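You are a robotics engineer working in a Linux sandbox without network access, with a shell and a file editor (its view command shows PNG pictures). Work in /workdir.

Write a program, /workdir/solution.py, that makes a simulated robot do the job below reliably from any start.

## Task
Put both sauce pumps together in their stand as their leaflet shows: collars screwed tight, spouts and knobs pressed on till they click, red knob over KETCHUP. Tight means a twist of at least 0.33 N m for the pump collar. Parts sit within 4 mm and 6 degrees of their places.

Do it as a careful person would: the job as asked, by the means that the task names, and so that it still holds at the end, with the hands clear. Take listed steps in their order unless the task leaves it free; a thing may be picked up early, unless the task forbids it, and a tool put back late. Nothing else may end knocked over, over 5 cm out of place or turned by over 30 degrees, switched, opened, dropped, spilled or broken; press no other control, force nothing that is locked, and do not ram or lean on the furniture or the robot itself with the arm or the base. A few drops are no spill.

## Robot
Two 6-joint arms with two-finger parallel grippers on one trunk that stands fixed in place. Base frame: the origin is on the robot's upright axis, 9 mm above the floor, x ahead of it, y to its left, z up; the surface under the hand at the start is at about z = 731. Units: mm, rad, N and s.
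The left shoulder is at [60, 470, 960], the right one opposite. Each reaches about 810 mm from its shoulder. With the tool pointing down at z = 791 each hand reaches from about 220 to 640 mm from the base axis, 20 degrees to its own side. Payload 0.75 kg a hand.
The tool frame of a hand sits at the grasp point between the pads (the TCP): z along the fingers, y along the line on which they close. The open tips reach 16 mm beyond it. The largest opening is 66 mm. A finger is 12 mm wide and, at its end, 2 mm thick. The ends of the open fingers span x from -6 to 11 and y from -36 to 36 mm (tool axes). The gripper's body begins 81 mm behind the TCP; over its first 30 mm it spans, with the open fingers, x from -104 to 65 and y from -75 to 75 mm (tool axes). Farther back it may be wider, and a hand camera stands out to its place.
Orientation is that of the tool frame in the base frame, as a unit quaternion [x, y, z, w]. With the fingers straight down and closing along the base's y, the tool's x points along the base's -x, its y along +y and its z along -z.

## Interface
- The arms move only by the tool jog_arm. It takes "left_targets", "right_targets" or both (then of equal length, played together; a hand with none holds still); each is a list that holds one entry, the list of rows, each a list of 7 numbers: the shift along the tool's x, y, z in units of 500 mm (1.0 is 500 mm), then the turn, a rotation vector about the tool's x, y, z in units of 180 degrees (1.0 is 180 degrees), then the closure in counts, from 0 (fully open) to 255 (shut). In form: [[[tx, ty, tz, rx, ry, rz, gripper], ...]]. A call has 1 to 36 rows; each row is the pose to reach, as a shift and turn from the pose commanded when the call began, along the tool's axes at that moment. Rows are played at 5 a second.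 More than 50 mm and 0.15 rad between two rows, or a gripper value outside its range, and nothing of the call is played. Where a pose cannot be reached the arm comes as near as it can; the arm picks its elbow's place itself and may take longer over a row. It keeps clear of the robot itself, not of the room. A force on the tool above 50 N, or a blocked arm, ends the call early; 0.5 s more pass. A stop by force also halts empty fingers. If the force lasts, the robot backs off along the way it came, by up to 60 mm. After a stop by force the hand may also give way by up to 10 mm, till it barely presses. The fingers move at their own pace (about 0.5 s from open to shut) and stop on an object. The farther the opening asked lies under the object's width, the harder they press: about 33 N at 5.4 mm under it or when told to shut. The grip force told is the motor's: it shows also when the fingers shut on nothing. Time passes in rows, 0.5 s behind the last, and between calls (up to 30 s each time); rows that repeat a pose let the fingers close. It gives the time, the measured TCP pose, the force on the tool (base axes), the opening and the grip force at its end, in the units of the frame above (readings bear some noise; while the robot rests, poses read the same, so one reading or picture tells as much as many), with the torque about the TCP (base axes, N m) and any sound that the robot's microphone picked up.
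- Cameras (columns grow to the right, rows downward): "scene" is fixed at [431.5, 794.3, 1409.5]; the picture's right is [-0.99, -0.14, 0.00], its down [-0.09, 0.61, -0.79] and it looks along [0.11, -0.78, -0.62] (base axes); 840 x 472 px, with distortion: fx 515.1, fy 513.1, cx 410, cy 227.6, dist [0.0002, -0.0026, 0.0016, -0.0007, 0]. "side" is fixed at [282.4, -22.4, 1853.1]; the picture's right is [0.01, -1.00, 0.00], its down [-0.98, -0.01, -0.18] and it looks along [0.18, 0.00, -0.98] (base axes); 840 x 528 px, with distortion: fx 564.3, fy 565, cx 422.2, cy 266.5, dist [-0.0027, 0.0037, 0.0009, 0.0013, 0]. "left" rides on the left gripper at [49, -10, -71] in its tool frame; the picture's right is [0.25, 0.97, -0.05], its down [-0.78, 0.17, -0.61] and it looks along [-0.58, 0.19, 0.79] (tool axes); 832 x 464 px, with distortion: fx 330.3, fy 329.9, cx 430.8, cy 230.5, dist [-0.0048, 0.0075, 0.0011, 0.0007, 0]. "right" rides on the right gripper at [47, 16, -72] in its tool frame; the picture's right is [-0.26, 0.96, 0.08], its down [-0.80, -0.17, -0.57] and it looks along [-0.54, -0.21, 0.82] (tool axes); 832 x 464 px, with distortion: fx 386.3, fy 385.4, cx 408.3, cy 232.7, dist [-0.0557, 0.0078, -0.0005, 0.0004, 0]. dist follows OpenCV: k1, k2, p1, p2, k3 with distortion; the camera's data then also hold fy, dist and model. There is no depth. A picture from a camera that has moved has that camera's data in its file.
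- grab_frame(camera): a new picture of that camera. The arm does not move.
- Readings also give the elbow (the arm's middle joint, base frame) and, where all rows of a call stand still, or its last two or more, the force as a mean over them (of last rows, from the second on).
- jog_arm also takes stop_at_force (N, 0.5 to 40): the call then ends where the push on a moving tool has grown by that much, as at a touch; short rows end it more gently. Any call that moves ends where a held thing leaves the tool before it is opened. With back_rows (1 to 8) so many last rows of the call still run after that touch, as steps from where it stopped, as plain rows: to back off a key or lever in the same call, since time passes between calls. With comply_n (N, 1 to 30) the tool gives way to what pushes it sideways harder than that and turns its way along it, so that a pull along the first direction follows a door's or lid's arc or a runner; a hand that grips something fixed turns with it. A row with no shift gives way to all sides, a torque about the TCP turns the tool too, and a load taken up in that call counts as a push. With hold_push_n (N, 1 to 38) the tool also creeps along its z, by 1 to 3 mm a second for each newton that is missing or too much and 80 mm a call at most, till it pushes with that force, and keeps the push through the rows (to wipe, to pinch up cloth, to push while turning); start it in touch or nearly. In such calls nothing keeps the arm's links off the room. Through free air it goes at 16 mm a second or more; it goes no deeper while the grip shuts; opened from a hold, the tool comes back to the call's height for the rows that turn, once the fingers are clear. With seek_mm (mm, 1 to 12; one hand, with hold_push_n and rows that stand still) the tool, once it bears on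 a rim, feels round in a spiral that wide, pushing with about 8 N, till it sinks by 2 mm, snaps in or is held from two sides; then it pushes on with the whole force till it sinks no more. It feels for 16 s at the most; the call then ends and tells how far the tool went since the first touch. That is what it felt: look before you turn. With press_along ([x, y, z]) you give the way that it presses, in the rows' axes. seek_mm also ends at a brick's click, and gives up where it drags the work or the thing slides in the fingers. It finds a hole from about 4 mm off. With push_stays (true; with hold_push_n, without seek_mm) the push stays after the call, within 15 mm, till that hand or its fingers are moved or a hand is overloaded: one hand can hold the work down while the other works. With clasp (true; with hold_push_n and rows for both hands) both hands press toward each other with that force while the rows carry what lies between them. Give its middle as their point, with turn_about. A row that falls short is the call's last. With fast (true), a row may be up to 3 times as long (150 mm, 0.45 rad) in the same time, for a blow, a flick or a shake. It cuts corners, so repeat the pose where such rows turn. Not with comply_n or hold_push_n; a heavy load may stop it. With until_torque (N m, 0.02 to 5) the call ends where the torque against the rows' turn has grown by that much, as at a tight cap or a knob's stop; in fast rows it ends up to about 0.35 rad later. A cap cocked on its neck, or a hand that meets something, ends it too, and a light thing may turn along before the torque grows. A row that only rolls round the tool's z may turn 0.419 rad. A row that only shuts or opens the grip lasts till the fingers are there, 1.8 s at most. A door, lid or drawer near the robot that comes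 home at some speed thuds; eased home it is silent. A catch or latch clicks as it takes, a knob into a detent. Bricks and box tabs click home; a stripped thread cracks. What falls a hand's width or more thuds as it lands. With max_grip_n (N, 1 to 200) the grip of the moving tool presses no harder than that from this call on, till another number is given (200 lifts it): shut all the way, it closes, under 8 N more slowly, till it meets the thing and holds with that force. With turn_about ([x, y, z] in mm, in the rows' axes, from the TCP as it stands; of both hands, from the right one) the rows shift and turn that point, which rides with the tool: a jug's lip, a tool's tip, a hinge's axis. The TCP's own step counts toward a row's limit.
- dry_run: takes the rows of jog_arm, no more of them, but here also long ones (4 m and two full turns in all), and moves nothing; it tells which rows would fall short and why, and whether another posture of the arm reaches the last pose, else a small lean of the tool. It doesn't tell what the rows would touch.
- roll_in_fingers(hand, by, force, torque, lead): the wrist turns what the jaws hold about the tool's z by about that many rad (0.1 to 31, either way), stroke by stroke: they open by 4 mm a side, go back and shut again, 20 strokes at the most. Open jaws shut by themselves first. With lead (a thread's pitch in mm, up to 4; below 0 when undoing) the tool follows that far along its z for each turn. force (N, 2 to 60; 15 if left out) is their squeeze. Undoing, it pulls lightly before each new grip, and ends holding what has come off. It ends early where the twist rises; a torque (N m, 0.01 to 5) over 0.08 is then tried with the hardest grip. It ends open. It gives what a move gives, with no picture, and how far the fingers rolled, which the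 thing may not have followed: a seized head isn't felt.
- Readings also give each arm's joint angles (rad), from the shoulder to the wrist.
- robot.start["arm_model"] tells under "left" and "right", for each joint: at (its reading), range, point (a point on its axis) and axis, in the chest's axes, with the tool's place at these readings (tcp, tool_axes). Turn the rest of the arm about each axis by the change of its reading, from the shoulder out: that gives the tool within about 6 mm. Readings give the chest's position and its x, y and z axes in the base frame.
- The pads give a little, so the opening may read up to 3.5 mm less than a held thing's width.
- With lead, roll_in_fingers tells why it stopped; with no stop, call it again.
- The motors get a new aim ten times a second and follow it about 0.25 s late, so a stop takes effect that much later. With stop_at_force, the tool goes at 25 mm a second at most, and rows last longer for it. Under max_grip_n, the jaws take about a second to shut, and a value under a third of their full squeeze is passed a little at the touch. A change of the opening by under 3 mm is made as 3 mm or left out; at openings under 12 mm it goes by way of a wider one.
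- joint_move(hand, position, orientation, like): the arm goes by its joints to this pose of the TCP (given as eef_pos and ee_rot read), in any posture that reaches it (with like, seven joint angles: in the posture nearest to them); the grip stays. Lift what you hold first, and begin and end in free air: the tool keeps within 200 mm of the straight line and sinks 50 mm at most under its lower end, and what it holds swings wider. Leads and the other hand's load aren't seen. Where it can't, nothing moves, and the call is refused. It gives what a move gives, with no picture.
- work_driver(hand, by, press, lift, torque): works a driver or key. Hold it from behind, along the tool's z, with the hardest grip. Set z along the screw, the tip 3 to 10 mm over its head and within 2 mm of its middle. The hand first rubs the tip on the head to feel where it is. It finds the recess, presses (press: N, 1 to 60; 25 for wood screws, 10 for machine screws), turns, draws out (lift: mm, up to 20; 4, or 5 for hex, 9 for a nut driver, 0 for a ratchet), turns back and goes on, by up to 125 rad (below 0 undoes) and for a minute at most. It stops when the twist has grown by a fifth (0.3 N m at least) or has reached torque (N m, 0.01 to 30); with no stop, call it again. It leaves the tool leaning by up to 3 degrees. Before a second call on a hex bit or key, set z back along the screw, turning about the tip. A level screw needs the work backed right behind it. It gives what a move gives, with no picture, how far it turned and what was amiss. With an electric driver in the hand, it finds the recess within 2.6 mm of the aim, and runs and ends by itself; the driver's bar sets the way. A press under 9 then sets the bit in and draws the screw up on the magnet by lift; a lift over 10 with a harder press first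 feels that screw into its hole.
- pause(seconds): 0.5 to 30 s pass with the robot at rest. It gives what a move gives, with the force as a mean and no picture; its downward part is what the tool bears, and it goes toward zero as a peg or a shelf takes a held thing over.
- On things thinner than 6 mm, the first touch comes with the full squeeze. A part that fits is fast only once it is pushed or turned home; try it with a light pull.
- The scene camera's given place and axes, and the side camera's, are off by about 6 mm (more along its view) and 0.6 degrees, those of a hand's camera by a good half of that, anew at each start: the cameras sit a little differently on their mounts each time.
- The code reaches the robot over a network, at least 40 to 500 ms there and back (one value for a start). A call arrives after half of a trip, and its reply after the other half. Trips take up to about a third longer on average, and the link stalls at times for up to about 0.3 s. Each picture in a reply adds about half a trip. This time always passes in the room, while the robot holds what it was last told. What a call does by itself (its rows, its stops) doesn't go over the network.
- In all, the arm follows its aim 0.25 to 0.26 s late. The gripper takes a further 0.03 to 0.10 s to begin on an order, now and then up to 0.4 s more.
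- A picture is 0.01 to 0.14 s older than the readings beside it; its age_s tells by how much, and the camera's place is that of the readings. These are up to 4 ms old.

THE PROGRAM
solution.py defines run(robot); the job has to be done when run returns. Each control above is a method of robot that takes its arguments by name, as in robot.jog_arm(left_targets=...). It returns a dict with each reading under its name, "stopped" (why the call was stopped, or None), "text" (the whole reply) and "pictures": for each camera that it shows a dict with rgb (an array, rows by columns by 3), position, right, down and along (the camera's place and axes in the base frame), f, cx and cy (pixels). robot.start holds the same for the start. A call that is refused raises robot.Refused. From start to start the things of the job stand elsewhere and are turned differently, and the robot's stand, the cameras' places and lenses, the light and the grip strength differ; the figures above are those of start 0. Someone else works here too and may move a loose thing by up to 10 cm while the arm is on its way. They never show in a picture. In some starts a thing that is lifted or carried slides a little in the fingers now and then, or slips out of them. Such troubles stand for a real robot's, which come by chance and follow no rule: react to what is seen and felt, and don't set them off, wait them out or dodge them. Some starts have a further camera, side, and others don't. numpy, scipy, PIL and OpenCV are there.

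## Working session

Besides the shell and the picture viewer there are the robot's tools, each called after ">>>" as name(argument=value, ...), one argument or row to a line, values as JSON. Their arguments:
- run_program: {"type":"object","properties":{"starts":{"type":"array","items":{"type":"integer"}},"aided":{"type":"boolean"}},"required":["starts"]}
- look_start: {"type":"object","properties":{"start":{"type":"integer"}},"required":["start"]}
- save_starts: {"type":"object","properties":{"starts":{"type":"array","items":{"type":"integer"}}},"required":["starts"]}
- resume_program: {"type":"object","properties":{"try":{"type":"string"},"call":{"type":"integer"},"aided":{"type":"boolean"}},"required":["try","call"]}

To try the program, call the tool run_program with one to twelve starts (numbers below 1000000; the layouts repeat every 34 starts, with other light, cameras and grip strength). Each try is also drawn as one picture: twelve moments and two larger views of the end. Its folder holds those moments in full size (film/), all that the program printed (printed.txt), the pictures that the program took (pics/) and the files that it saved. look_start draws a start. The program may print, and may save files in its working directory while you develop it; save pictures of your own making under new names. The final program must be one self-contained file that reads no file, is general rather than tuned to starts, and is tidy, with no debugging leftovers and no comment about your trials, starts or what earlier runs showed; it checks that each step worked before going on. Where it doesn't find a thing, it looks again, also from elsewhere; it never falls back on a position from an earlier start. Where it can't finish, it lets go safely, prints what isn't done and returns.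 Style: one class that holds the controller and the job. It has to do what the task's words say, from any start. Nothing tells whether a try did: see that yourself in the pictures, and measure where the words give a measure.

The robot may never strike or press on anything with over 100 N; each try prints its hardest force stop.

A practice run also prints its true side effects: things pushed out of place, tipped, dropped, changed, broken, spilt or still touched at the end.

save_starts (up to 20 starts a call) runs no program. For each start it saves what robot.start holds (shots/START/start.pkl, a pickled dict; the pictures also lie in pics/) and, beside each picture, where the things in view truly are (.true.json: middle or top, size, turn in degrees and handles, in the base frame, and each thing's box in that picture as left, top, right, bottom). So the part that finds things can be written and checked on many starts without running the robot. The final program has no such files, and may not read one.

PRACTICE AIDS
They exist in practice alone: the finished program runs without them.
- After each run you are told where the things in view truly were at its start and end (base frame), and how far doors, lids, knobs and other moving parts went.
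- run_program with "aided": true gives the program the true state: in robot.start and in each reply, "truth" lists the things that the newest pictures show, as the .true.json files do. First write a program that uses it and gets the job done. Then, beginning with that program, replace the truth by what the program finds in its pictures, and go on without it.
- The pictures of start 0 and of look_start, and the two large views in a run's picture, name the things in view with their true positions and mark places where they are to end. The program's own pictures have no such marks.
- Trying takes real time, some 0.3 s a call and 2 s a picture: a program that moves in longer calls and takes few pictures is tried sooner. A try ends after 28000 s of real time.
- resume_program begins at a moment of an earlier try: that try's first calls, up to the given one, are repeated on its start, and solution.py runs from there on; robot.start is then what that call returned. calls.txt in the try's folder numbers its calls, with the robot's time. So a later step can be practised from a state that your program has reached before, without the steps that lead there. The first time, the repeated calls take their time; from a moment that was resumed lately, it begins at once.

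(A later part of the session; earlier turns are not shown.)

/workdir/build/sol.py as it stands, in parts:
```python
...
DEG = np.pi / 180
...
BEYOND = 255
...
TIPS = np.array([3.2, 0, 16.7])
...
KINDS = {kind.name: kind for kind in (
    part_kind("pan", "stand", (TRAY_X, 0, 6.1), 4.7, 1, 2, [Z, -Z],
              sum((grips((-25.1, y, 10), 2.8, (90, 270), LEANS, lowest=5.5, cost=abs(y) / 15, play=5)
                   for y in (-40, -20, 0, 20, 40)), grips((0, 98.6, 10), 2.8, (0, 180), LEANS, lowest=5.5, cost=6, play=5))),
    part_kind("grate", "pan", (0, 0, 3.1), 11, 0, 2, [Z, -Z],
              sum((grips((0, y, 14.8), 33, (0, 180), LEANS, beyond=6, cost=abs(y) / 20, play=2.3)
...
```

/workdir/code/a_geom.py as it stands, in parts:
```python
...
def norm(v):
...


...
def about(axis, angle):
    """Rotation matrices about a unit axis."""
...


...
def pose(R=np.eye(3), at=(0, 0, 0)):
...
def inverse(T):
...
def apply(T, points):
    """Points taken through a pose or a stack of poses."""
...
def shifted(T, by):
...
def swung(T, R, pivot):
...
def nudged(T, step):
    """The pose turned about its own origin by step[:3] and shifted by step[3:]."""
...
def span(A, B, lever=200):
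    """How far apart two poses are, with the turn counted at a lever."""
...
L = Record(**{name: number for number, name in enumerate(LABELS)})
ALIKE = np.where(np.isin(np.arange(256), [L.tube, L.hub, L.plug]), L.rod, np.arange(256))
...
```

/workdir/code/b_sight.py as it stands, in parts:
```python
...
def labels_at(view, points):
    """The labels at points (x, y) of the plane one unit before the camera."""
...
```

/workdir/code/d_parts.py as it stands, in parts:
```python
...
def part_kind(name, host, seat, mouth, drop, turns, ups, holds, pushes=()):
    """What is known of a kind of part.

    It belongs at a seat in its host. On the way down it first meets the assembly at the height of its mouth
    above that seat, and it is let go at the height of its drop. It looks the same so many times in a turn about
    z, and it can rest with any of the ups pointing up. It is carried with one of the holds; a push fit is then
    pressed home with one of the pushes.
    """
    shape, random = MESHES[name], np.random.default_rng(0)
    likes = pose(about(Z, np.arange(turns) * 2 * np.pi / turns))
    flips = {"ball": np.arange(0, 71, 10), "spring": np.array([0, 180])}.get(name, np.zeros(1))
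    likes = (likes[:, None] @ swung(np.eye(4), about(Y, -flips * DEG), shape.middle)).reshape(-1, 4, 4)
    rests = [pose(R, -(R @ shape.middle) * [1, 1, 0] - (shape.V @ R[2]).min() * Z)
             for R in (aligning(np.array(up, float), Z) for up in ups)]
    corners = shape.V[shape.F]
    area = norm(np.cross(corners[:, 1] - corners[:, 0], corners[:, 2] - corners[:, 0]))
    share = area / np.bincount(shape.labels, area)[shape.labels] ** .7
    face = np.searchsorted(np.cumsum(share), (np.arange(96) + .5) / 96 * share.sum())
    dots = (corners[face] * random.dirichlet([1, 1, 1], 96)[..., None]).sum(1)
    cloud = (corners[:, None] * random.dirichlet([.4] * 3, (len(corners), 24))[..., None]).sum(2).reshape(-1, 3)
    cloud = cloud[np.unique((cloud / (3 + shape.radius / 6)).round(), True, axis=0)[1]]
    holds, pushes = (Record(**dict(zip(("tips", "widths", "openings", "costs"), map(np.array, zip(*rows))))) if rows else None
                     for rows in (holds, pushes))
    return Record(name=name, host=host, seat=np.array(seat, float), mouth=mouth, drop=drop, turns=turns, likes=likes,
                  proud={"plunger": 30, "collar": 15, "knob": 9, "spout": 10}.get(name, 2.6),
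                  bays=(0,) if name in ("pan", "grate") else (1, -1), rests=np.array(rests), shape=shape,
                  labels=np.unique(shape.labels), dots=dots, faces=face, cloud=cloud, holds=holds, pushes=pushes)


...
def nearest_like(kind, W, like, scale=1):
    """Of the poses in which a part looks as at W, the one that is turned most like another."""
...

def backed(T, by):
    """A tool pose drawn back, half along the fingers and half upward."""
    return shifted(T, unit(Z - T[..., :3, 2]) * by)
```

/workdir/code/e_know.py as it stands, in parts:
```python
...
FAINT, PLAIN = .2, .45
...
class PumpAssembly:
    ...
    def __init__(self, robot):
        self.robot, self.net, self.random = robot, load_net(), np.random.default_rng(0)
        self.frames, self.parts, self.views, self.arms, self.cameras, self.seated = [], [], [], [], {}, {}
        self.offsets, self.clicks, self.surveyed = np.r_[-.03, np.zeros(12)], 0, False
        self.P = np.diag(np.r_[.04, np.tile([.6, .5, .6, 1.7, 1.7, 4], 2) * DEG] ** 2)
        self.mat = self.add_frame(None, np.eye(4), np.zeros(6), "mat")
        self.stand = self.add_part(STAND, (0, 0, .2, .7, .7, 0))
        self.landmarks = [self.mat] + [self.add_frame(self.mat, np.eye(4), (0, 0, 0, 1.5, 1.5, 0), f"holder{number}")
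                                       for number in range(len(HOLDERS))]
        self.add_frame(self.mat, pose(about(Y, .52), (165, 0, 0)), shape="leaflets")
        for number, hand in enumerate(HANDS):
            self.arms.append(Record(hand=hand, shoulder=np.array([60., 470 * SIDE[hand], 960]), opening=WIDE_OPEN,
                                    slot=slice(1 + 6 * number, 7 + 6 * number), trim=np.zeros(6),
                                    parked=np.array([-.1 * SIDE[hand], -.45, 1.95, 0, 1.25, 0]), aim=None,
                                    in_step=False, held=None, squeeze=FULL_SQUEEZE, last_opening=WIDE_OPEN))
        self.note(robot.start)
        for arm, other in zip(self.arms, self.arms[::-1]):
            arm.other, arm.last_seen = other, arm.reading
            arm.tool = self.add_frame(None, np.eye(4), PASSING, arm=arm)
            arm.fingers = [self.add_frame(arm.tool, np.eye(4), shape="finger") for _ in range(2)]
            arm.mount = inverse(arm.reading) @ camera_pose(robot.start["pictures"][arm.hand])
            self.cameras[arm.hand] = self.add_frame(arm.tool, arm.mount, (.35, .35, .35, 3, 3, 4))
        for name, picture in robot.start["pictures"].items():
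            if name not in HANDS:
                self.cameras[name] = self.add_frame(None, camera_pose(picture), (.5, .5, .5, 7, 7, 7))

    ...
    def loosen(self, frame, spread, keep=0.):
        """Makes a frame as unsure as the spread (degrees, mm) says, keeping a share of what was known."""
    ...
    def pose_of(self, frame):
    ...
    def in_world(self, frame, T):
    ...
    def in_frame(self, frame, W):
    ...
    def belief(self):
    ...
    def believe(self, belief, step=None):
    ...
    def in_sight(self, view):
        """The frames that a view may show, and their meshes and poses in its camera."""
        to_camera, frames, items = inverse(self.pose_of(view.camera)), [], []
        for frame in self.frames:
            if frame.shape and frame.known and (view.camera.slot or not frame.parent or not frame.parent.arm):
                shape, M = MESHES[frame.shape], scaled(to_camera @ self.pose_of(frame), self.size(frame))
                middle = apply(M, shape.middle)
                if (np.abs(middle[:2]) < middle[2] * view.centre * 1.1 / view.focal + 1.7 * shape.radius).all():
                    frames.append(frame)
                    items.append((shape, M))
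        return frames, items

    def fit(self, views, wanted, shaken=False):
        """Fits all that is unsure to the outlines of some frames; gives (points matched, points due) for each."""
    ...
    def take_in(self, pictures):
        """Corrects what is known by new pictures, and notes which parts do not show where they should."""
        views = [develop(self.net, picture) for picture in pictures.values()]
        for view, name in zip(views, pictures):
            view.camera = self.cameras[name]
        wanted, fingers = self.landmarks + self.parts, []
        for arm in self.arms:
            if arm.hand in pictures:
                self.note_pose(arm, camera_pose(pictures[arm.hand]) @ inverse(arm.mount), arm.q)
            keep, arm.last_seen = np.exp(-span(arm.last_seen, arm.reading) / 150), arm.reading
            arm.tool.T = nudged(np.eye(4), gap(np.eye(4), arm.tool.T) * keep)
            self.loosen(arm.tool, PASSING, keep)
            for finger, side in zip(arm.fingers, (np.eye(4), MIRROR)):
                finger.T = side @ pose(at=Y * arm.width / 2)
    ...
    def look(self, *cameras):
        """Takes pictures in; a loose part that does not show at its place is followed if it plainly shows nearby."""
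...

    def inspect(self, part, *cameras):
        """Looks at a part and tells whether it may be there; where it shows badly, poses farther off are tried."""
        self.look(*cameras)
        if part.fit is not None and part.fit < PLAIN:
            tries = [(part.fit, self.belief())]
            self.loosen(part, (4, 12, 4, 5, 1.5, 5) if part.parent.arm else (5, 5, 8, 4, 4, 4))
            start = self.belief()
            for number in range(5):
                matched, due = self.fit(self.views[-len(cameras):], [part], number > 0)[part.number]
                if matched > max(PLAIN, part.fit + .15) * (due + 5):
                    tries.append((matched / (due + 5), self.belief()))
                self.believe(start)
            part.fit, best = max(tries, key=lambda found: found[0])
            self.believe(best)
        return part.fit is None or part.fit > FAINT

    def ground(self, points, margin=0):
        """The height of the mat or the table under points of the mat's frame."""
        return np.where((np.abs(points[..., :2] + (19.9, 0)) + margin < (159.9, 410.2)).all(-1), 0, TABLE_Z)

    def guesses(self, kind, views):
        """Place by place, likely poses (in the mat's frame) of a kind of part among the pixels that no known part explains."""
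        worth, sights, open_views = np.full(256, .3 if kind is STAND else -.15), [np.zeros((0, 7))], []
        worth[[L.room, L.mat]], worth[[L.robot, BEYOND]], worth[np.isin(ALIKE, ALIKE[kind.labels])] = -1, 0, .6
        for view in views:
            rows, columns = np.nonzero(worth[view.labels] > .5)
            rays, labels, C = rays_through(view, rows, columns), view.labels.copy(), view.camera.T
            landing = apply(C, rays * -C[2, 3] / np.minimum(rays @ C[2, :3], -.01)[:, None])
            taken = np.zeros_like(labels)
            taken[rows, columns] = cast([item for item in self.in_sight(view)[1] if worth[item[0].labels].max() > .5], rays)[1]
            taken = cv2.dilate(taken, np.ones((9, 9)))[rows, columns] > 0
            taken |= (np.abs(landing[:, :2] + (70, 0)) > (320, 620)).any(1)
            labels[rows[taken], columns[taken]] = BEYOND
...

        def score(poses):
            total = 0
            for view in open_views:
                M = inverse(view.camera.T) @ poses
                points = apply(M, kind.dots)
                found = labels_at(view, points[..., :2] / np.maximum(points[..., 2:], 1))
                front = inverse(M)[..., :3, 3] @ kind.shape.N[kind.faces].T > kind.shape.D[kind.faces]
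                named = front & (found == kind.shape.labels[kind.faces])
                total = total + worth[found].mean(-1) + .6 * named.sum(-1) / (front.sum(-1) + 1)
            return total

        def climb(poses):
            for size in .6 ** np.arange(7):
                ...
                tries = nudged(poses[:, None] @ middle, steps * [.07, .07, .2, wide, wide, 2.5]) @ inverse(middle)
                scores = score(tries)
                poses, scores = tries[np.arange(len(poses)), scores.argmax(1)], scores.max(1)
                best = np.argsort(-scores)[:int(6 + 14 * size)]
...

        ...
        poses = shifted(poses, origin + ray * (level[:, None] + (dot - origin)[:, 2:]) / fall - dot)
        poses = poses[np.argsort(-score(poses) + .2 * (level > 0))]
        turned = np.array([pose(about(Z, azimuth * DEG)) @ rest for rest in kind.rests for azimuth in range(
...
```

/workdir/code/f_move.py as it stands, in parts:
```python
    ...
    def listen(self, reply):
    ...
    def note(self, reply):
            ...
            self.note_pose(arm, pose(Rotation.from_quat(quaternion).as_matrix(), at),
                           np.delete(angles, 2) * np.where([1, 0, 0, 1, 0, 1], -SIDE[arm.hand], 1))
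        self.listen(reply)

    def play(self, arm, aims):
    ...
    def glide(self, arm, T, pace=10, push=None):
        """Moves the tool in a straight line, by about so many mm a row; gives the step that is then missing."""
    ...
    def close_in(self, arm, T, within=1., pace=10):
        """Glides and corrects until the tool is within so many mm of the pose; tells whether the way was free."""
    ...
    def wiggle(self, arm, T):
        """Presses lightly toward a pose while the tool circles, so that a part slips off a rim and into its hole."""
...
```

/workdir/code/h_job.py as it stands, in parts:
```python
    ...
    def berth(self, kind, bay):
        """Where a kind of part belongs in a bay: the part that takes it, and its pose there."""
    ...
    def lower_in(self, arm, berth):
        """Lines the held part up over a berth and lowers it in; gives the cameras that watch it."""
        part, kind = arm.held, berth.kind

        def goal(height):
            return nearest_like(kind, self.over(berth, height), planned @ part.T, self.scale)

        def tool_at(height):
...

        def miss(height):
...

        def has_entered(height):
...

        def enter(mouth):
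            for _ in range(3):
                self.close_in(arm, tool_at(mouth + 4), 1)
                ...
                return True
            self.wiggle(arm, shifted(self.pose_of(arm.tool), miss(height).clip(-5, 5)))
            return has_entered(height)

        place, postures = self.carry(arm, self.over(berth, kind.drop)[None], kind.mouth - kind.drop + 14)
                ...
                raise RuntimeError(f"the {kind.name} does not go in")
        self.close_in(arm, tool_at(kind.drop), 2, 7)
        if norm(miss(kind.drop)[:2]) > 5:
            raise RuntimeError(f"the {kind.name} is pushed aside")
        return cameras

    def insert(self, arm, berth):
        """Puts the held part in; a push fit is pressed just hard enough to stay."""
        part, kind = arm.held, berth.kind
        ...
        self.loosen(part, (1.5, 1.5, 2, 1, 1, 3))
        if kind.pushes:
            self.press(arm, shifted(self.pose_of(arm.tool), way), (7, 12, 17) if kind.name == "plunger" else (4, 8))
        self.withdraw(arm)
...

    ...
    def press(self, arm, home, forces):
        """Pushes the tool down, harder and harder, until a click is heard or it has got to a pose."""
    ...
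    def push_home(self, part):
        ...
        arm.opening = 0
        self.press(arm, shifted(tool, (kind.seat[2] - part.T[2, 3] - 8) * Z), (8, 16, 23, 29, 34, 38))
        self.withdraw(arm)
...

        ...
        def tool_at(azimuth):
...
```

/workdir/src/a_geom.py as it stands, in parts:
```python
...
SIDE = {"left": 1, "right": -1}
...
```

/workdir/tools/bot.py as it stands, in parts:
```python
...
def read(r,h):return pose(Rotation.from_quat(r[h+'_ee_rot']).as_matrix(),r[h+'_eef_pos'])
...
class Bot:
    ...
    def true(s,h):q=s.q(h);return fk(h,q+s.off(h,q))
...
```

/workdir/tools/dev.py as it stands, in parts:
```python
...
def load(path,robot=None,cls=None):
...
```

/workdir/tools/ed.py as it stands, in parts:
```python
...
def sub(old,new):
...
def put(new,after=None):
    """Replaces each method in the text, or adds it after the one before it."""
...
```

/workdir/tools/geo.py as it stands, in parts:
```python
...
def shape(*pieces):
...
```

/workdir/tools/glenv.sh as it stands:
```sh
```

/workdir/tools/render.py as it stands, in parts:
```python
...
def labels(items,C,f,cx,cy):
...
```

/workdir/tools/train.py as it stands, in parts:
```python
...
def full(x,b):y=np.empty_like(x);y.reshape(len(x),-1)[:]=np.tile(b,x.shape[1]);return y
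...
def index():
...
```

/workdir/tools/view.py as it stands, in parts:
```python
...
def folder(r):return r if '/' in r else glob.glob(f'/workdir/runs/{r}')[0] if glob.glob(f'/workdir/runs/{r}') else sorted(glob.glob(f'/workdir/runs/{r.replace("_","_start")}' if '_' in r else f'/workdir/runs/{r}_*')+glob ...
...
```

View /workdir/v/a.png

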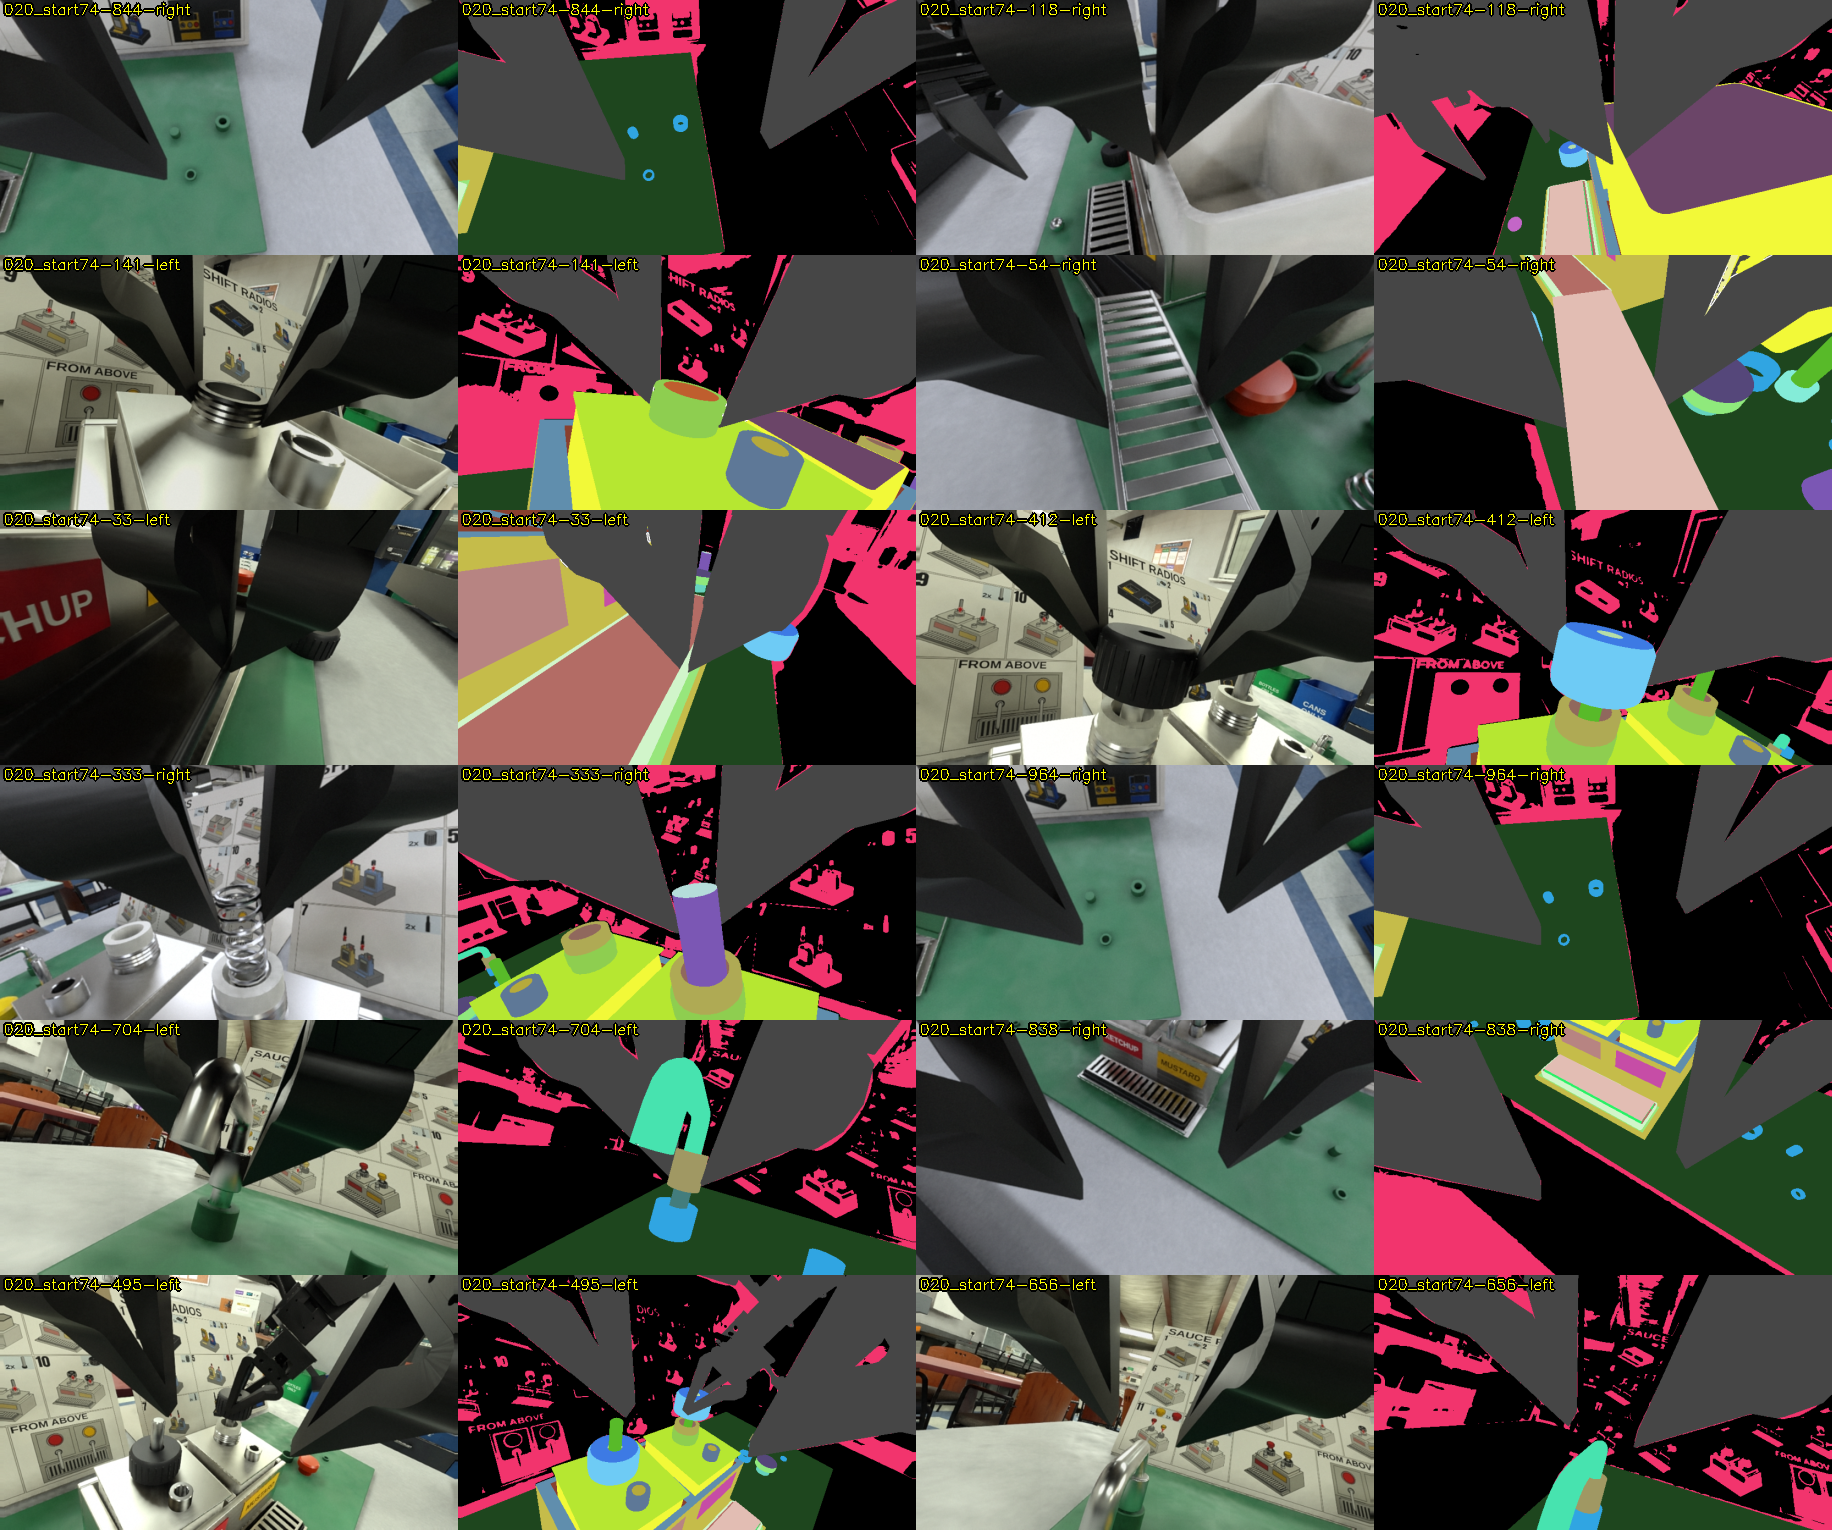

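```bash
cd /workdir && . tools/env.sh && train2 n5 30000 .002 .55 data/n4.npy
cat > /tmp/e.py <<'E'
from ed import *
# fresh views
sub('''            if frame.shape and frame.known and (view.camera.slot or not frame.parent or not frame.parent.arm):''',
    '''            if frame.shape and frame.known and (view.moves == self.moves or not frame.parent or not frame.parent.arm):''')
sub('''            view.camera = self.cameras[name]
''','''            view.camera, view.moves = self.cameras[name], self.moves
''')
sub('''self.offsets, self.clicks, self.surveyed = np.r_[-.03, np.zeros(12)], 0, False''','''self.offsets, self.moves, self.clicks, self.surveyed = np.r_[-.03, np.zeros(12)], 0, 0, False''')
sub('''-SIDE[arm.hand], 1))
        self.listen(reply)''','''-SIDE[arm.hand], 1))
        self.moves += 1
        self.listen(reply)''')
# likeness
sub('''def backed(T, by):''','''def likeness(kind, poses, views):
    """How well the labels in some views agree with a part at each of some poses in the mat's frame."""
    total = 0
    for view in views:
        M = inverse(view.camera.T) @ poses
        points = apply(M, kind.dots)
        found = labels_at(view, points[..., :2] / np.maximum(points[..., 2:], 1))
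        front = inverse(M)[..., :3, 3] @ kind.shape.N[kind.faces].T > kind.shape.D[kind.faces]
        named = front & (found == kind.shape.labels[kind.faces])
        total = total + kind.worth[found].mean(-1) + .6 * named.sum(-1) / (front.sum(-1) + 1)
    return total


def backed(T, by):''')
sub('''        worth, sights, open_views = np.full(256, .3 if kind is STAND else -.15), [np.zeros((0, 7))], []
        worth[[L.room, L.mat]], worth[[L.robot, BEYOND]], worth[np.isin(ALIKE, ALIKE[kind.labels])] = -1, 0, .6
''','''        worth, sights, open_views = kind.worth, [np.zeros((0, 7))], []
''')
s=open('/workdir/code/e_know.py').read();a=s.index("        def score(poses):");b=s.index("        def climb(poses):");open('/workdir/code/e_know.py','w').write(s[:a]+s[b:])
sub("scores = score(tries)","scores = likeness(kind, tries, open_views)")
sub("np.argsort(-score(poses) + .2","np.argsort(-likeness(kind, poses, open_views) + .2")
sub('''    holds, pushes = (Record(**dict(''','''    worth = np.full(256, .3 if name == "stand" else -.15)
    worth[[L.room, L.mat]], worth[[L.robot, BEYOND]], worth[np.isin(ALIKE, ALIKE[shape.labels])] = -1, 0, .6
    holds, pushes = (Record(**dict(''')
sub('''                  proud={"plunger": 30, "collar": 15, "knob": 9, "spout": 10}.get(name, 2.6),''',
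'''                  proud={"plunger": 36, "collar": 15, "knob": 9, "spout": 10}.get(name, 2.6),
                  force={"spring": 4, "plunger": 34, "knob": 10, "spout": 10}.get(name, 0),''')
sub('''labels=np.unique(shape.labels), dots=dots''','''labels=np.unique(shape.labels), worth=worth, dots=dots''')
sub('''    z, and it can rest with any of the ups pointing up. It is carried with one of the holds; a push fit is then
    pressed home with one of the pushes.''','''    z, and it can rest with any of the ups pointing up. It is carried with one of the holds and put in with up to its
    force, after which it may stand proud by some mm; a push fit is then pressed home with one of the pushes.''')
put('''    def inspect(self, part, *cameras):
        """Looks at a part and tells whether it may be there; where it shows badly, poses farther off are tried."""
        def score(poses):
            return likeness(part.kind, self.in_frame(self.mat, self.in_world(part.parent, poses)), views)

        self.look(*cameras)
        views, loose = self.views[-len(cameras):], part.parent is self.mat
        if part.fit is not None and part.fit < PLAIN:
            tries, former = [(part.fit, self.belief())], score(part.T)
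            self.loosen(part, (4, 12, 4, 5, 1.5, 5) if part.parent.arm else (5, 5, 8, 4, 4, 1 if loose else 4))
            start = self.belief()
            poses = nudged(part.T, 1.5 * self.random.multivariate_normal(np.zeros(6), self.P[part.slot, part.slot], 1000))
            for part.T in [part.T, *poses[np.argsort(-score(poses))[:4]]]:
                matched, due = self.fit(views, [part])[part.number]
                if matched > max(PLAIN, part.fit + .15) * (due + 5) and score(part.T) > former - .1:
                    tries.append((matched / (due + 5), self.belief()))
                self.believe(start)
            part.fit, best = max(tries, key=lambda found: found[0])
            self.believe(best)
        return part.fit is None or part.fit > FAINT or not loose and score(part.T) > .3
''')
put('''    def press(self, arm, home, most):
        """Pushes the tool down to a pose, harder whenever it is held up, until a click is heard or the push is at its most."""
        def height():
            return (self.pose_of(arm.tool) - home)[2, 3]

        clicks, force, lead = self.clicks, 4, 0
        while self.clicks == clicks and height() > 0 and force <= most:
            was = height()
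            self.glide(arm, shifted(home, max(was - lead, 0) * Z), 3, -force * Z)
            force, lead = (force, 5) if was - height() > 1.5 else (force + 6, 0)
        self.glide(arm, shifted(home, height() * Z), push=0 * Z)
''')
sub("(8, 16, 23, 29, 34, 38))","40)")
sub('''        if kind.pushes:
            self.press(arm, shifted(self.pose_of(arm.tool), way), (7, 12, 17) if kind.name == "plunger" else (4, 8))''',
'''        if kind.force:
            self.press(arm, shifted(self.pose_of(arm.tool), way), kind.force)''')
E
python /tmp/e.py; grep -n "kind.labels\|\.labels\b" code/*.py | cut -c1-140; sed -n '/^def nudged/,/^def span/p' code/a_geom.py; sed -n '/^PIECES/,/^MESHES/p' code/a_geom.py
```

```text
code/a_geom.py:281:        depth[near[hit]], label[near[hit]], owner[near[hit]] = distance[hit], shape.labels[front][face[hit]], number
code/b_sight.py:75:    return view.labels[row.clip(0, view.labels.shape[0] - 1), column.clip(0, view.labels.shape[1] - 1)]
code/d_parts.py:73:    share = area / np.bincount(shape.labels, area)[shape.labels] ** .7
code/d_parts.py:79:    worth[[L.room, L.mat]], worth[[L.robot, BEYOND]], worth[np.isin(ALIKE, ALIKE[shape.labels])] = -1, 0, .6
code/d_parts.py:86:                  labels=np.unique(shape.labels), worth=worth, dots=dots, faces=face, cloud=cloud, holds=holds, pushes=pu
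code/d_parts.py:141:        named = front & (found == kind.shape.labels[kind.faces])
code/e_know.py:252:            rows, columns = np.nonzero(worth[view.labels] > .5)
code/e_know.py:253:            rays, labels, C = rays_through(view, rows, columns), view.labels.copy(), view.camera.T
code/e_know.py:256:            taken[rows, columns] = cast([item for item in self.in_sight(view)[1] if worth[item[0].labels].max() > .5], ra
code/e_know.py:280:        dot = kind.dots[(self.random.random((count, len(kind.dots))) + (kind.shape.labels[kind.faces] == label)).argmax(1
code/e_know.py:344:            rows, columns = np.nonzero(view.labels == label)
code/h_job.py:8:            rays = rays_through(view, *np.nonzero((view.labels == L.rim) | (view.labels == L.well))) @ C[:3, :3].T
def nudged(T, step):
    """The pose turned about its own origin by step[:3] and shifted by step[3:]."""
    return pose(turn(step[..., :3]) @ T[..., :3, :3], T[..., :3, 3] + step[..., 3:])


def gap(A, B):
    """The step that nudges A to B."""
    R = B[..., :3, :3] @ np.swapaxes(A[..., :3, :3], -1, -2)
    return np.concatenate([turn_vector(R), B[..., :3, 3] - A[..., :3, 3]], -1)


def span(A, B, lever=200):
PIECES = {
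    "mat": [lathe([(0, -8.2), (0, -1.5), (-1.5, 0), (None, 0)], L.mat, (-19.9, 0), (159.9, 410.2), 4)],
    "stand": stand_pieces(),
    **{f"holder{number}": holder_pieces(*holder) for number, holder in enumerate(HOLDERS)},
    "pan": [lathe([(None, 0), (3.5, 0), (4.5, 1), (5, 13.4), (4.4, 14), (2.2, 14), (2, 3), (None, 3)],
                  [L.pan] * 5 + [L.pan_in] * 2, half=(21.5, 95), n=16)],
    "grate": [box(-21.5, 21.5, -94.5, 94.5, 13.5, 16, [L.grate_side, L.grate_side, L.grate]),
              box(-21.5, -19, -94.5, 94.5, 0, 13.5, L.grate_side), box(19, 21.5, -94.5, 94.5, 0, 13.5, L.grate_side)],
    "jar": [lathe([(None, 0), (5.6, 0), (6.6, 1), (7, 91.4), (6.4, 92), (4.6, 92), (4.2, 3), (None, 3)],
                  [L.jar] * 5 + [L.jar_in] * 2, half=(43, 38), n=20)],
    "lid": [box(-52, 52, -47, 47, 6, 8.1, [L.lid_under, L.lid, L.lid]),
            lathe([(-2, 6), (-2, 0), (0, 0), (0, 6)], L.lid_under, half=(45.5, 40.5), n=4),
            lathe([(18, 8.1), (18, 12.8), (18.9, 13.8), (18.9, 22.5), (18.2, 24.6), (14.3, 24.6), (14.3, 8.2),
                   (None, 8.2)], [L.neck] * 5 + [L.neck_in] * 2, (NECK_X, 0)),
            lathe([(10.4, 8.1), (10.4, 22.5), (6, 22.5), (6, 8.2), (None, 8.2)], [L.socket] * 2 + [L.socket_in] * 2,
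                  (SOCKET_X, 0), n=20)],
    "barrel": [lathe([(None, 0), (11.5, 0), (13.7, 3), (13.7, 85), (17.5, 85), (17.5, 95), (12, 95), (12, 6), (None, 6)],
                     [L.barrel] * 3 + [L.flange] * 3 + [L.bore] * 2)],
    "ball": [lathe([(8.06 * np.sin(a), 8 - 8.06 * np.cos(a)) for a in np.linspace(0, np.pi, 11)], L.ball, n=20)],
    "spring": [lathe([(None, .5), (9.7, .5), (9.7, 49.5), (None, 49.5)], [L.spring_end, L.spring, L.spring_end], n=20)],
    "plunger": [lathe([(None, 0), (7.8, 0), (10.3, 2.5), (10.3, 13), (5.9, 13), (5.9, 71.5), (4.5, 73), (None, 73)],
                      [L.piston] * 4 + [L.rod] * 3, n=20)],
    "collar": [lathe([(20.5, 0), (23.9, 0), (24.4, 3), (24.4, 23), (22.1, 26.5), (6.8, 26.5), (6.8, 23), (20.5, 23),
                      (20.5, 0)], [L.collar] * 4 + [L.collar_top] + [L.collar_in] * 3)],
    "knob": [lathe([(None, 0), (13.9, 0), (13.9, 14), (21, 15), (21, 27), (18.1, 30), (None, 30)],
                   [L.stem] * 2 + [L.knob] * 2 + [L.knob_top] * 2)],
    "spout": [lathe([(None, 0), (3.5, 0), (4.6, 1.5), (4.6, 14.3), (8.5, 14.3), (8.5, 33), (None, 33)],
                    [L.plug] * 3 + [L.hub] * 3, n=20),
              pipe([(0, 33), (0, 42.3), (-.6, 46.7), (-2.5, 49.8), (-5.7, 51.7), (-10, 52.3), (-50.6, 52.3), (-55, 51.6),
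                    (-58.5, 49.6), (-60.9, 46.4), (-62.2, 42), (-63.4, 33.7)], 4.65, L.tube)],
    "finger": finger_pieces(),
    "leaflets": [box(0, 2, -470, 470, 0, 305, L.room)],
}
MESHES = {name: mesh(*pieces) for name, pieces in PIECES.items()}
```

```bash
cd /workdir && . tools/env.sh && cat > /tmp/e.py <<'E'
from ed import *
sub('labels=np.unique(shape.labels), worth=worth','worth=worth')
sub('{"spring": 4, "plunger": 34,','{"plunger": 34,')
sub('''            self.wiggle(arm, shifted(self.pose_of(arm.tool), miss(height).clip(-5, 5)))
            return has_entered(height)
''','''            coax(height)
            return has_entered(height)
''')
sub('''        def enter(mouth):
''','''        def coax(height):
            self.wiggle(arm, shifted(self.pose_of(arm.tool), miss(height).clip(-5, 5)))
            if tight and miss(height)[2] < -1.5:
                self.press(arm, shifted(self.pose_of(arm.tool), miss(height)), kind.force)

        def enter(mouth):
''')
sub('''        part, kind = arm.held, berth.kind

        def goal(height):''','''        part, kind, tight = arm.held, berth.kind, berth.bay and berth.kind.force

        def goal(height):''')
sub('''        self.close_in(arm, tool_at(kind.drop), 2, 7)
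        if norm(miss(kind.drop)[:2]) > 5:
            raise RuntimeError(f"the {kind.name} is pushed aside")
''','''        if not (tight or self.close_in(arm, tool_at(kind.drop), 2, 7)):
            coax(kind.drop)
            self.close_in(arm, tool_at(kind.drop), 2, 7)
            if norm(miss(kind.drop)[:2]) > 5:
                raise RuntimeError(f"the {kind.name} is pushed aside")
''')
sub('''"""Lines the held part up over a berth and lowers it in; gives the cameras that watch it."""''','''"""Lines the held part up over a berth and lowers it in, a push fit only into the mouth; gives the cameras used."""''')
sub('''"""Puts the held part in; a push fit is pressed just hard enough to stay."""''','''"""Puts the held part in; a push fit is pressed at least hard enough to stay."""''')
E
python /tmp/e.py; python tools/build.py; cat tools/dev.py; cat tools/tfind.py
```

```text
1812 lines 429731 bytes
"""Development wrapper: logs calls, looks and states. Options in /workdir/dev.json."""
import sys,os,json,pickle,gzip,time,glob,traceback,shutil,functools,numpy as np
sys.path[:0]=['/workdir/build']
import sol
from sol import *
np.set_printoptions(precision=1,suppress=True,linewidth=170)
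def desc(T):z=T[:3,2];return f'{T[:3,3]} t{np.degrees(np.arccos(np.clip(-z[2],-1,1))):.0f} a{np.degrees(np.arctan2(z[1],z[0])):.0f}'
def pdesc(T):return f'{T[:3,3]} tilt {np.degrees(np.arccos(np.clip(T[2,2],-1,1))):.1f} yaw {np.degrees(heading(T)):.1f}'
def short(v):
    if isinstance(v,Record):
        if hasattr(v,'hand'):return v.hand
        if hasattr(v,'kind'):return f'{v.kind.name}#{getattr(v,"number",v.bay)}'
        if hasattr(v,'name'):return v.name
        if hasattr(v,'number'):return str(v.shape)
        return '{'+' '.join(f'{k}={short(x)}' for k,x in vars(v).items())+'}'
    if isinstance(v,np.ndarray):return desc(v) if v.shape==(4,4) else str(v) if v.size<8 else f'arr{v.shape}'
    if isinstance(v,(tuple,list)):return '('+','.join(short(x) for x in v[:6])+')'
    if isinstance(v,dict):return ','.join(map(str,v))
    if isinstance(v,float):return f'{v:.2f}'
    return str(v)
def save(c,path):
    d={k:v for k,v in vars(c).items() if k not in('robot','net')}
    with gzip.open(path,'wb',1) as f:pickle.dump(d,f)
def load(path,robot=None,cls=None):
    c=object.__new__(cls or PumpAssembly);vars(c).update(pickle.load(gzip.open(path)));c.robot=robot;c.net=sol.load_net()
    if not hasattr(c,'mat'):
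        c.mat,c.stand=c.frames[:2];c.mat.shape,c.stand.shape='mat','stand';c.stand.T=np.eye(4);c.landmarks.pop(1);c.stand.kind,c.stand.bay,c.stand.fit=STAND,None,None;c.parts.insert(0,c.stand);c.surveyed=True;c.clicks=0
        for p in c.seated.values():
            if p.parent is c.mat:p.parent=c.stand
            if p.kind.name in('ball','spring'):p.T=pose(at=KINDS[p.kind.name].seat)
        for a in c.arms:a.squeeze=200;a.last_opening=a.opening
    for p in c.parts:
        p.kind=KINDS.get(p.kind.name,STAND)
        if not hasattr(p,'home'):p.home=p.bay is not None;p.picks=p.turned=p.clicks=0
    return c
class Logged:
    def __init__(s,robot,n=0):s.r=robot;s.start=robot.start;s.n=n;s.t=robot.start.get('time',0);s.f=open('trace.txt','w',1);s.depth=0;s.log=open('calls.pkl','wb');s.looks=open('looks.pkl','wb');s.pic={};s.truth=None;s.mark=n;s.began=time.time();s.fits={}
    def say(s,*a):print(f'{s.n:4} {s.t:6.1f} '+' '*s.depth,*a,file=s.f)
    def __getattr__(s,name):
        def call(**k):
            if s.n-s.mark>OPT.get('patience',130) or time.time()-s.began>60*OPT.get('minutes',70):raise SystemExit('dev limit')
            try:r=getattr(s.r,name)(**k)
            except s.r.Refused as e:s.say('REFUSED',name,e);raise
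            s.n+=1;s.t=r.get('time',s.t)
            for cam in r.get('pictures') or {}:s.pic[cam]=s.n
            if r.get('truth'):s.truth=r['truth']
            pickle.dump((s.n,name,k,{a:b for a,b in r.items() if a!='pictures'}),s.log);s.log.flush()
            ex=[l for l in r['text'].split('\n') if 'ound' in l and 'round' not in l or 'heard' in l or 'microph' in l]
            if r.get('stopped') or ex:s.say('!!',r.get('stopped'),*ex)
            return r
        return s.r.Refused if name=='Refused' else call
QUIET=set('''scale add_part listen add_frame loosen size angles base_of pose_of in_world in_frame hang twists belief believe in_sight fit take_in look ground guesses lay note_pose note play drive reach
 cruise trace room obstacles load apart routes grips_of crowding strain holds spots berth over stir check_grip grips_well advance check_held make_room run pictures persist steps seat pose_in fetch lower_in'''.split())
class Dev(PumpAssembly):
    def steps(c):return [(k,b) for k,b in super().steps() if not((k.name,b) in c.seated and c.seated[k.name,b].home) and k.name not in OPT.get('skip',[]) and b*OPT.get('bay',{}).get(os.getcwd().split('_start')[1].split('_')[0],0)>=0]
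    def persist(c,times,step,*a):return True if step==c.survey and c.surveyed else super().persist(times,step,*a)
    def take_in(c,pictures,*a,**k):
        t=time.process_time();r=super().take_in(pictures,*a,**k);R=c.robot
        frames=[(f.shape,c.pose_of(f),c.size(f),getattr(f,'fit',None),f.number,bool(f.parent and f.parent.arm)) for f in c.frames if f.shape and f.known]
        for name,v in zip(pictures,c.views[-len(pictures):]):
            pickle.dump(dict(n=R.pic.get(name,0),name=name,pic={k:x for k,x in pictures[name].items() if k!='rgb'},labels=cv2.imencode('.png',v.labels)[1],C=c.pose_of(v.camera),frames=frames,truth=R.truth,
                             offsets=c.offsets,tools={a.hand:(c.pose_of(a.tool),float(a.width),c.angles(a)) for a in c.arms}),R.looks)
        R.looks.flush();R.fits={p.number:p.fit for p in c.parts};R.say('look',*pictures,f'stand {r:.2f}',' '.join(f'{p.kind.name[:3]}{p.number}:{p.fit:.2f}' for p in c.parts if p.fit is not None and (p.fit<.6 or p.parent.arm or p is getattr(c,'focus',None))),f'({time.process_time()-t:.1f}s)',
                              *[f'held {pdesc(c.pose_of(a.held))}' for a in c.arms if a.held]);return r
def traced(name):
    f=getattr(PumpAssembly,name)
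    def g(c,*a,**k):
        R=c.robot
        if name in OPT.get('keep',['put_in','insert','screw','seek','set_down','pick','push_home','recover']):
            vs=c.views;c.views=[Record(**{**vars(v),'rgb':None}) for v in vs] if c.seated else vs;save(c,f'state_{R.n:04}_{name}.pkl');c.views=vs
        if name=='approach':c.focus=a[1]
        if name in('put_in','screw','push_home'):
            R.mark=R.n;R.say('real',round((time.time()-R.began)/60,1))
            if name=='put_in' and a[0].name==OPT.get('until'):raise SystemExit('dev end')
        leaf=name in('glide','open_to','travel','hop','find','plan','choose','redness','inspect')
        if not leaf and name!='close_in':R.say(name,*map(short,a),*[f'{x}={short(y)}' for x,y in k.items()])
        R.depth+=1;t=time.process_time()
        try:r=f(c,*a,**k)
        except Exception as e:R.say('xx',name,repr(e)[:200]);raise
        finally:R.depth-=1
        t=time.process_time()-t;t=f'({t:.1f}s)' if t>.3 else ''
        if name=='glide':e=gap(a[1],c.pose_of(a[0].tool));R.say(name,a[0].hand,desc(a[1]),'err',e[3:],np.degrees(e[:3]),'F',a[0].force,'Mz',a[0].moment[2],'w',a[0].width,*map(short,k.values()))
        elif name=='open_to':R.say(name,a[0].hand,short(float(a[1])),'->',a[0].width)
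        elif name in('travel','hop'):R.say(name,a[0].hand,desc(c.pose_of(a[0].tool)),'err',gap(links(a[0].shoulder,a[1])[3],c.base_of(a[0].tool))[3:] if a[1:] else '',t)
        elif name=='find':R.say(name,short(a[0]),f'{a[0].fit:.2f}',pdesc(c.pose_of(a[0])),t)
        elif name=='inspect':
            if a[0].fit is not None and a[0].fit!=R.fits.get(a[0].number):R.say('refit',short(a[0]),f'{a[0].fit:.2f}',pdesc(c.pose_of(a[0])),t)
        elif leaf:R.say(name,*map(short,a),'->',short(r),t)
        elif r is not None and name not in('carry',) and not(name in('close_in','watch') and r):R.say(' ->',short(r))
        return r
    return g
OPT=json.load(open('/workdir/dev.json')) if os.path.exists('/workdir/dev.json') else {}
for n,f in vars(PumpAssembly).items():
    if callable(f) and n not in QUIET and n not in OPT.get('quiet',[]) and not n.startswith('_') and not isinstance(f,staticmethod):setattr(Dev,n,traced(n))
def run(robot):
    t0=time.process_time();open('code.py.txt','w').write(open('/workdir/build/sol.py').read().split('\nWEIGHTS = ')[0])
    if robot.start.get('time',0)>0:
        here=os.getcwd().split('_start')[1].split('_')[0]
        path=[p for p in OPT['states'] if p.split('_start')[1].split('/')[0].split('_')[0]==here][0];R=Logged(robot,int(path.split('state_')[1][:4]));c=load('/workdir/runs/'+path,R,Dev)
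    else:R=Logged(robot);c=Dev(R)
    try:
        if OPT.get('script'):exec(open('/workdir/'+OPT['script']).read(),{**globals(),'c':c,'R':R})
        else:c.run()
    except SystemExit as e:R.say(e);print(e)
    except Exception:R.say(traceback.format_exc());print(traceback.format_exc()[-400:])
    save(c,f'state_{R.n:04}_end.pkl');print(f'calls {R.n} time {R.t:.0f} cpu {time.process_time()-t0:.0f} seated {len(c.seated)}')
"""python tools/tfind.py RUN.. [v=kind] [n=repeats]: repeats the survey's search with the built net"""
import dev,view,sys
from dev import *
def fresh(run):
    c=load(sorted(glob.glob(view.folder(run)+'/state_*put_in.pkl'))[0])
    for v in c.views:
        C=c.pose_of(v.camera);q=round(np.arctan2(C[2,0],-C[2,1])/(90*DEG));l=np.rot90(segment(c.net,np.rot90(v.rgb,q)),-q);v.labels=np.pad(np.where(l==L.mustard,L.ketchup,l)[3:-3,3:-3],3,constant_values=BEYOND)
    return c
if __name__=='__main__':
  o=dict(a.split('=') for a in sys.argv[1:] if '=' in a)
  for run in [a for a in sys.argv[1:] if '=' not in a]:
    c=fresh(run)
    for rep in range(int(o.get('n',1))):
        t=time.process_time()
        for p in c.parts[1:]:p.known=False
        for p in c.parts[1:]:
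            if p.kind.name==o.get('v'):
                for T in c.guesses(p.kind,c.views):print('  guess',pdesc(T))
            c.find(p,c.views)
        print(run,f'{time.process_time()-t:.0f}s mean {np.mean([p.fit for p in c.parts[1:]]):.2f}',*[f"{p.kind.name[:3]}:{p.fit:.2f}{apply(p.T,p.kind.shape.middle).astype(int).tolist()}t{np.degrees(np.arccos(p.T[2,2].clip(-1,1))):.0f}".replace(' ','') for p in c.parts[1:] if p.fit<float(o.get('lim',.58)) or p.kind.name==o.get('v')],flush=True)
```

```bash
cd /workdir && . tools/env.sh && python - <<'E'
s=open('tools/dev.py').read()
s=s.replace("""    for p in c.parts:
        p.kind=KINDS.get""","""    if not hasattr(c,'moves'):
        c.moves=0
        for v in c.views:v.moves=-1
    for p in c.parts:
        p.kind=KINDS.get""");open('tools/dev.py','w').write(s)
E
cat > tools/tslip.py <<'E'
"""python tools/tslip.py RUN..: offline test of the in-hand refit"""
import dev,view,sys
from dev import *
rng=np.random.default_rng(1)
for run in sys.argv[1:]:
  out=[]
  for f in sorted(glob.glob(view.folder(run)+'/state_*_insert.pkl')):
    c=load(f);arm=[a for a in c.arms if a.held][0];p=arm.held;v=c.views[-1]
    if span(c.pose_of(v.camera),c.pose_of(c.cameras[arm.hand]))>1:continue
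    v.moves=c.moves
    def look(*a):
        m,d=c.fit([v],[p])[p.number];p.fit=m/d if d>=20 else None
    c.look=look;c.inspect(p,arm.hand);f0=p.fit;b=c.belief();T=p.T;res=''
    for k in range(3):
        c.believe(b);p.T=shifted(swung(T,about(Y,rng.normal(0,14)*DEG),TIPS/2),rng.normal(0,4,3)*[1,0,1]);c.loosen(p,(2,5,2,1.5,.7,1.5));ok=c.inspect(p,arm.hand)
        m=pose(at=p.kind.shape.middle*c.scale);e=span(nearest_like(p.kind,p.T,T,c.scale)@m,T@m,30);res+=f' {e:.0f}{"" if ok else "!"}'
    out.append(f'{p.kind.name} {f0 or 0:.2f}:{res}')
  print(run,' | '.join(out),flush=True)
E
time python tools/tslip.py 020_78 020_74; python tools/tfind.py 018_7
```

```text
020_78 pan 0.84: 6 1 1 | grate 0.38: 1 1 2 | jar 0.83: 35 2 5 | jar 0.79: 2 2 1 | lid 0.77: 1 0 0 | lid 0.76: 1 1 0 | lid 0.70: 1 0 1 | barrel 0.83: 1 0 0 | barrel 0.88: 0 0 0 | ball 0.73: 0 0 2 | ball 0.87: 2 1 3
020_74 pan 0.88: 2 2 7 | grate 0.73: 2 4 1 | jar 0.89: 1 0 0 | jar 0.91: 0 0 2 | lid 0.76: 0 0 0 | lid 0.43: 12 0 11! | barrel 0.94: 3 0 1 | barrel 0.84: 0 0 1 | ball 0.89: 3 1 3 | ball 0.97: 3 1 0 | spring 0.62: 0 1 3 | spring 0.74: 1 1 1 | plunger 0.90: 2 2 2 | plunger 0.84: 1 1 2 | collar 0.93: 0 0 1 | collar 0.96: 0 0 0 | knob 0.45: 2 2 1 | knob 0.62: 1 8 1 | spout 0.30: 7 3! 9! | spout 0.41: 2 4 8 | spout 0.32: 5 3 4 | spout 0.17: 8 5! 4!
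018_7 17s mean 0.66 jar:0.54[77,217,55]t92 spo:0.52[-29,-407,5]t99 spo:0.52[-70,403,4]t74 plu:0.49[-13,-134,36]t0 spr:0.00[0,0,24]t0 bal:0.49[-112,-407,6]t0
real	0m25.414s
user	0m18.550s
sys	0m0.146s
```

```bash
cd /workdir && . tools/env.sh && python tools/truth.py 018_7 spring 0 30; python - <<'E'
import json,glob
for f in glob.glob('/workdir/shots/7/pics/*.true.json'):
    j=json.load(open(f))
    for t in (j if isinstance(j,list) else j.get('things',j.values())):
        if 'spring' in str(t)[:60]:print(f[-16:],t)
E
tr_ 018_7 0 22 170 | grep "look\|find spr"
```

```text
1  580 309 775 y-67 t0 | 1  663 -424 751 y-168 t90 | 
0_side.true.json {'name': 'pump spring', 'centre': [580.0, 309.0, 775.0], 'size': [19.0, 18.0, 47.0], 'yaw': -67.0, 'tilt': 0, 'foot_top_z': [752.0, 799.0], 'box': [518, 368, 529, 379]}
0_side.true.json {'name': 'pump spring', 'centre': [663.0, -424.0, 751.0], 'size': [19.0, 18.0, 47.0], 'yaw': -168.0, 'tilt': 90, 'foot_top_z': [742.0, 761.0], 'box': [278, 180, 297, 196]}
_scene.true.json {'name': 'pump spring', 'centre': [580.0, 309.0, 775.0], 'size': [19.0, 18.0, 47.0], 'yaw': -67.0, 'tilt': 0, 'foot_top_z': [752.0, 799.0], 'box': [399, 162, 407, 181]}
_scene.true.json {'name': 'pump spring', 'centre': [663.0, -424.0, 751.0], 'size': [19.0, 18.0, 47.0], 'yaw': -168.0, 'tilt': 90, 'foot_top_z': [742.0, 761.0], 'box': [602, 385, 633, 414]}
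_right.true.json {'name': 'pump spring', 'centre': [580.0, 309.0, 775.0], 'size': [19.0, 18.0, 47.0], 'yaw': -67.0, 'tilt': 0, 'foot_top_z': [752.0, 799.0], 'box': [829, 191, 861, 219]}
_right.true.json {'name': 'pump spring', 'centre': [663.0, -424.0, 751.0], 'size': [19.0, 18.0, 47.0], 'yaw': -168.0, 'tilt': 90, 'foot_top_z': [742.0, 761.0]}
0_left.true.json {'name': 'pump spring', 'centre': [580.0, 309.0, 775.0], 'size': [19.0, 18.0, 47.0], 'yaw': -67.0, 'tilt': 0, 'foot_top_z': [752.0, 799.0], 'box': [415, 233, 433, 261]}
0_left.true.json {'name': 'pump spring', 'centre': [663.0, -424.0, 751.0], 'size': [19.0, 18.0, 47.0], 'yaw': -168.0, 'tilt': 90, 'foot_top_z': [742.0, 761.0]}
4 look side stand 0.54
4 look scene stand 0.70
4 look R stand 0.72
4 look L stand 0.71
4 look_round left
7 look L stand 0.52
9 look L stand 0.72
11 look L stand 0.69
13 look L stand 0.69
13 look_round right
16 look R stand 0.67
18 look R stand 0.66
20 look R stand 0.70
22 look R stand 0.80
22 find spring#37 0.73 [573.4 310.7 752.4] tilt 0.0 yaw 141.7
22 find spring#38 0.00 [586.8 -9.6 752.4] tilt 0.0 yaw -66.4
```

```bash
cd /workdir && . tools/env.sh && python tools/relabel.py n4 018_7 3,4,20,22 zoom=663,-424,751 r=70 px=260 cols=6
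```

```text
(no output)
```

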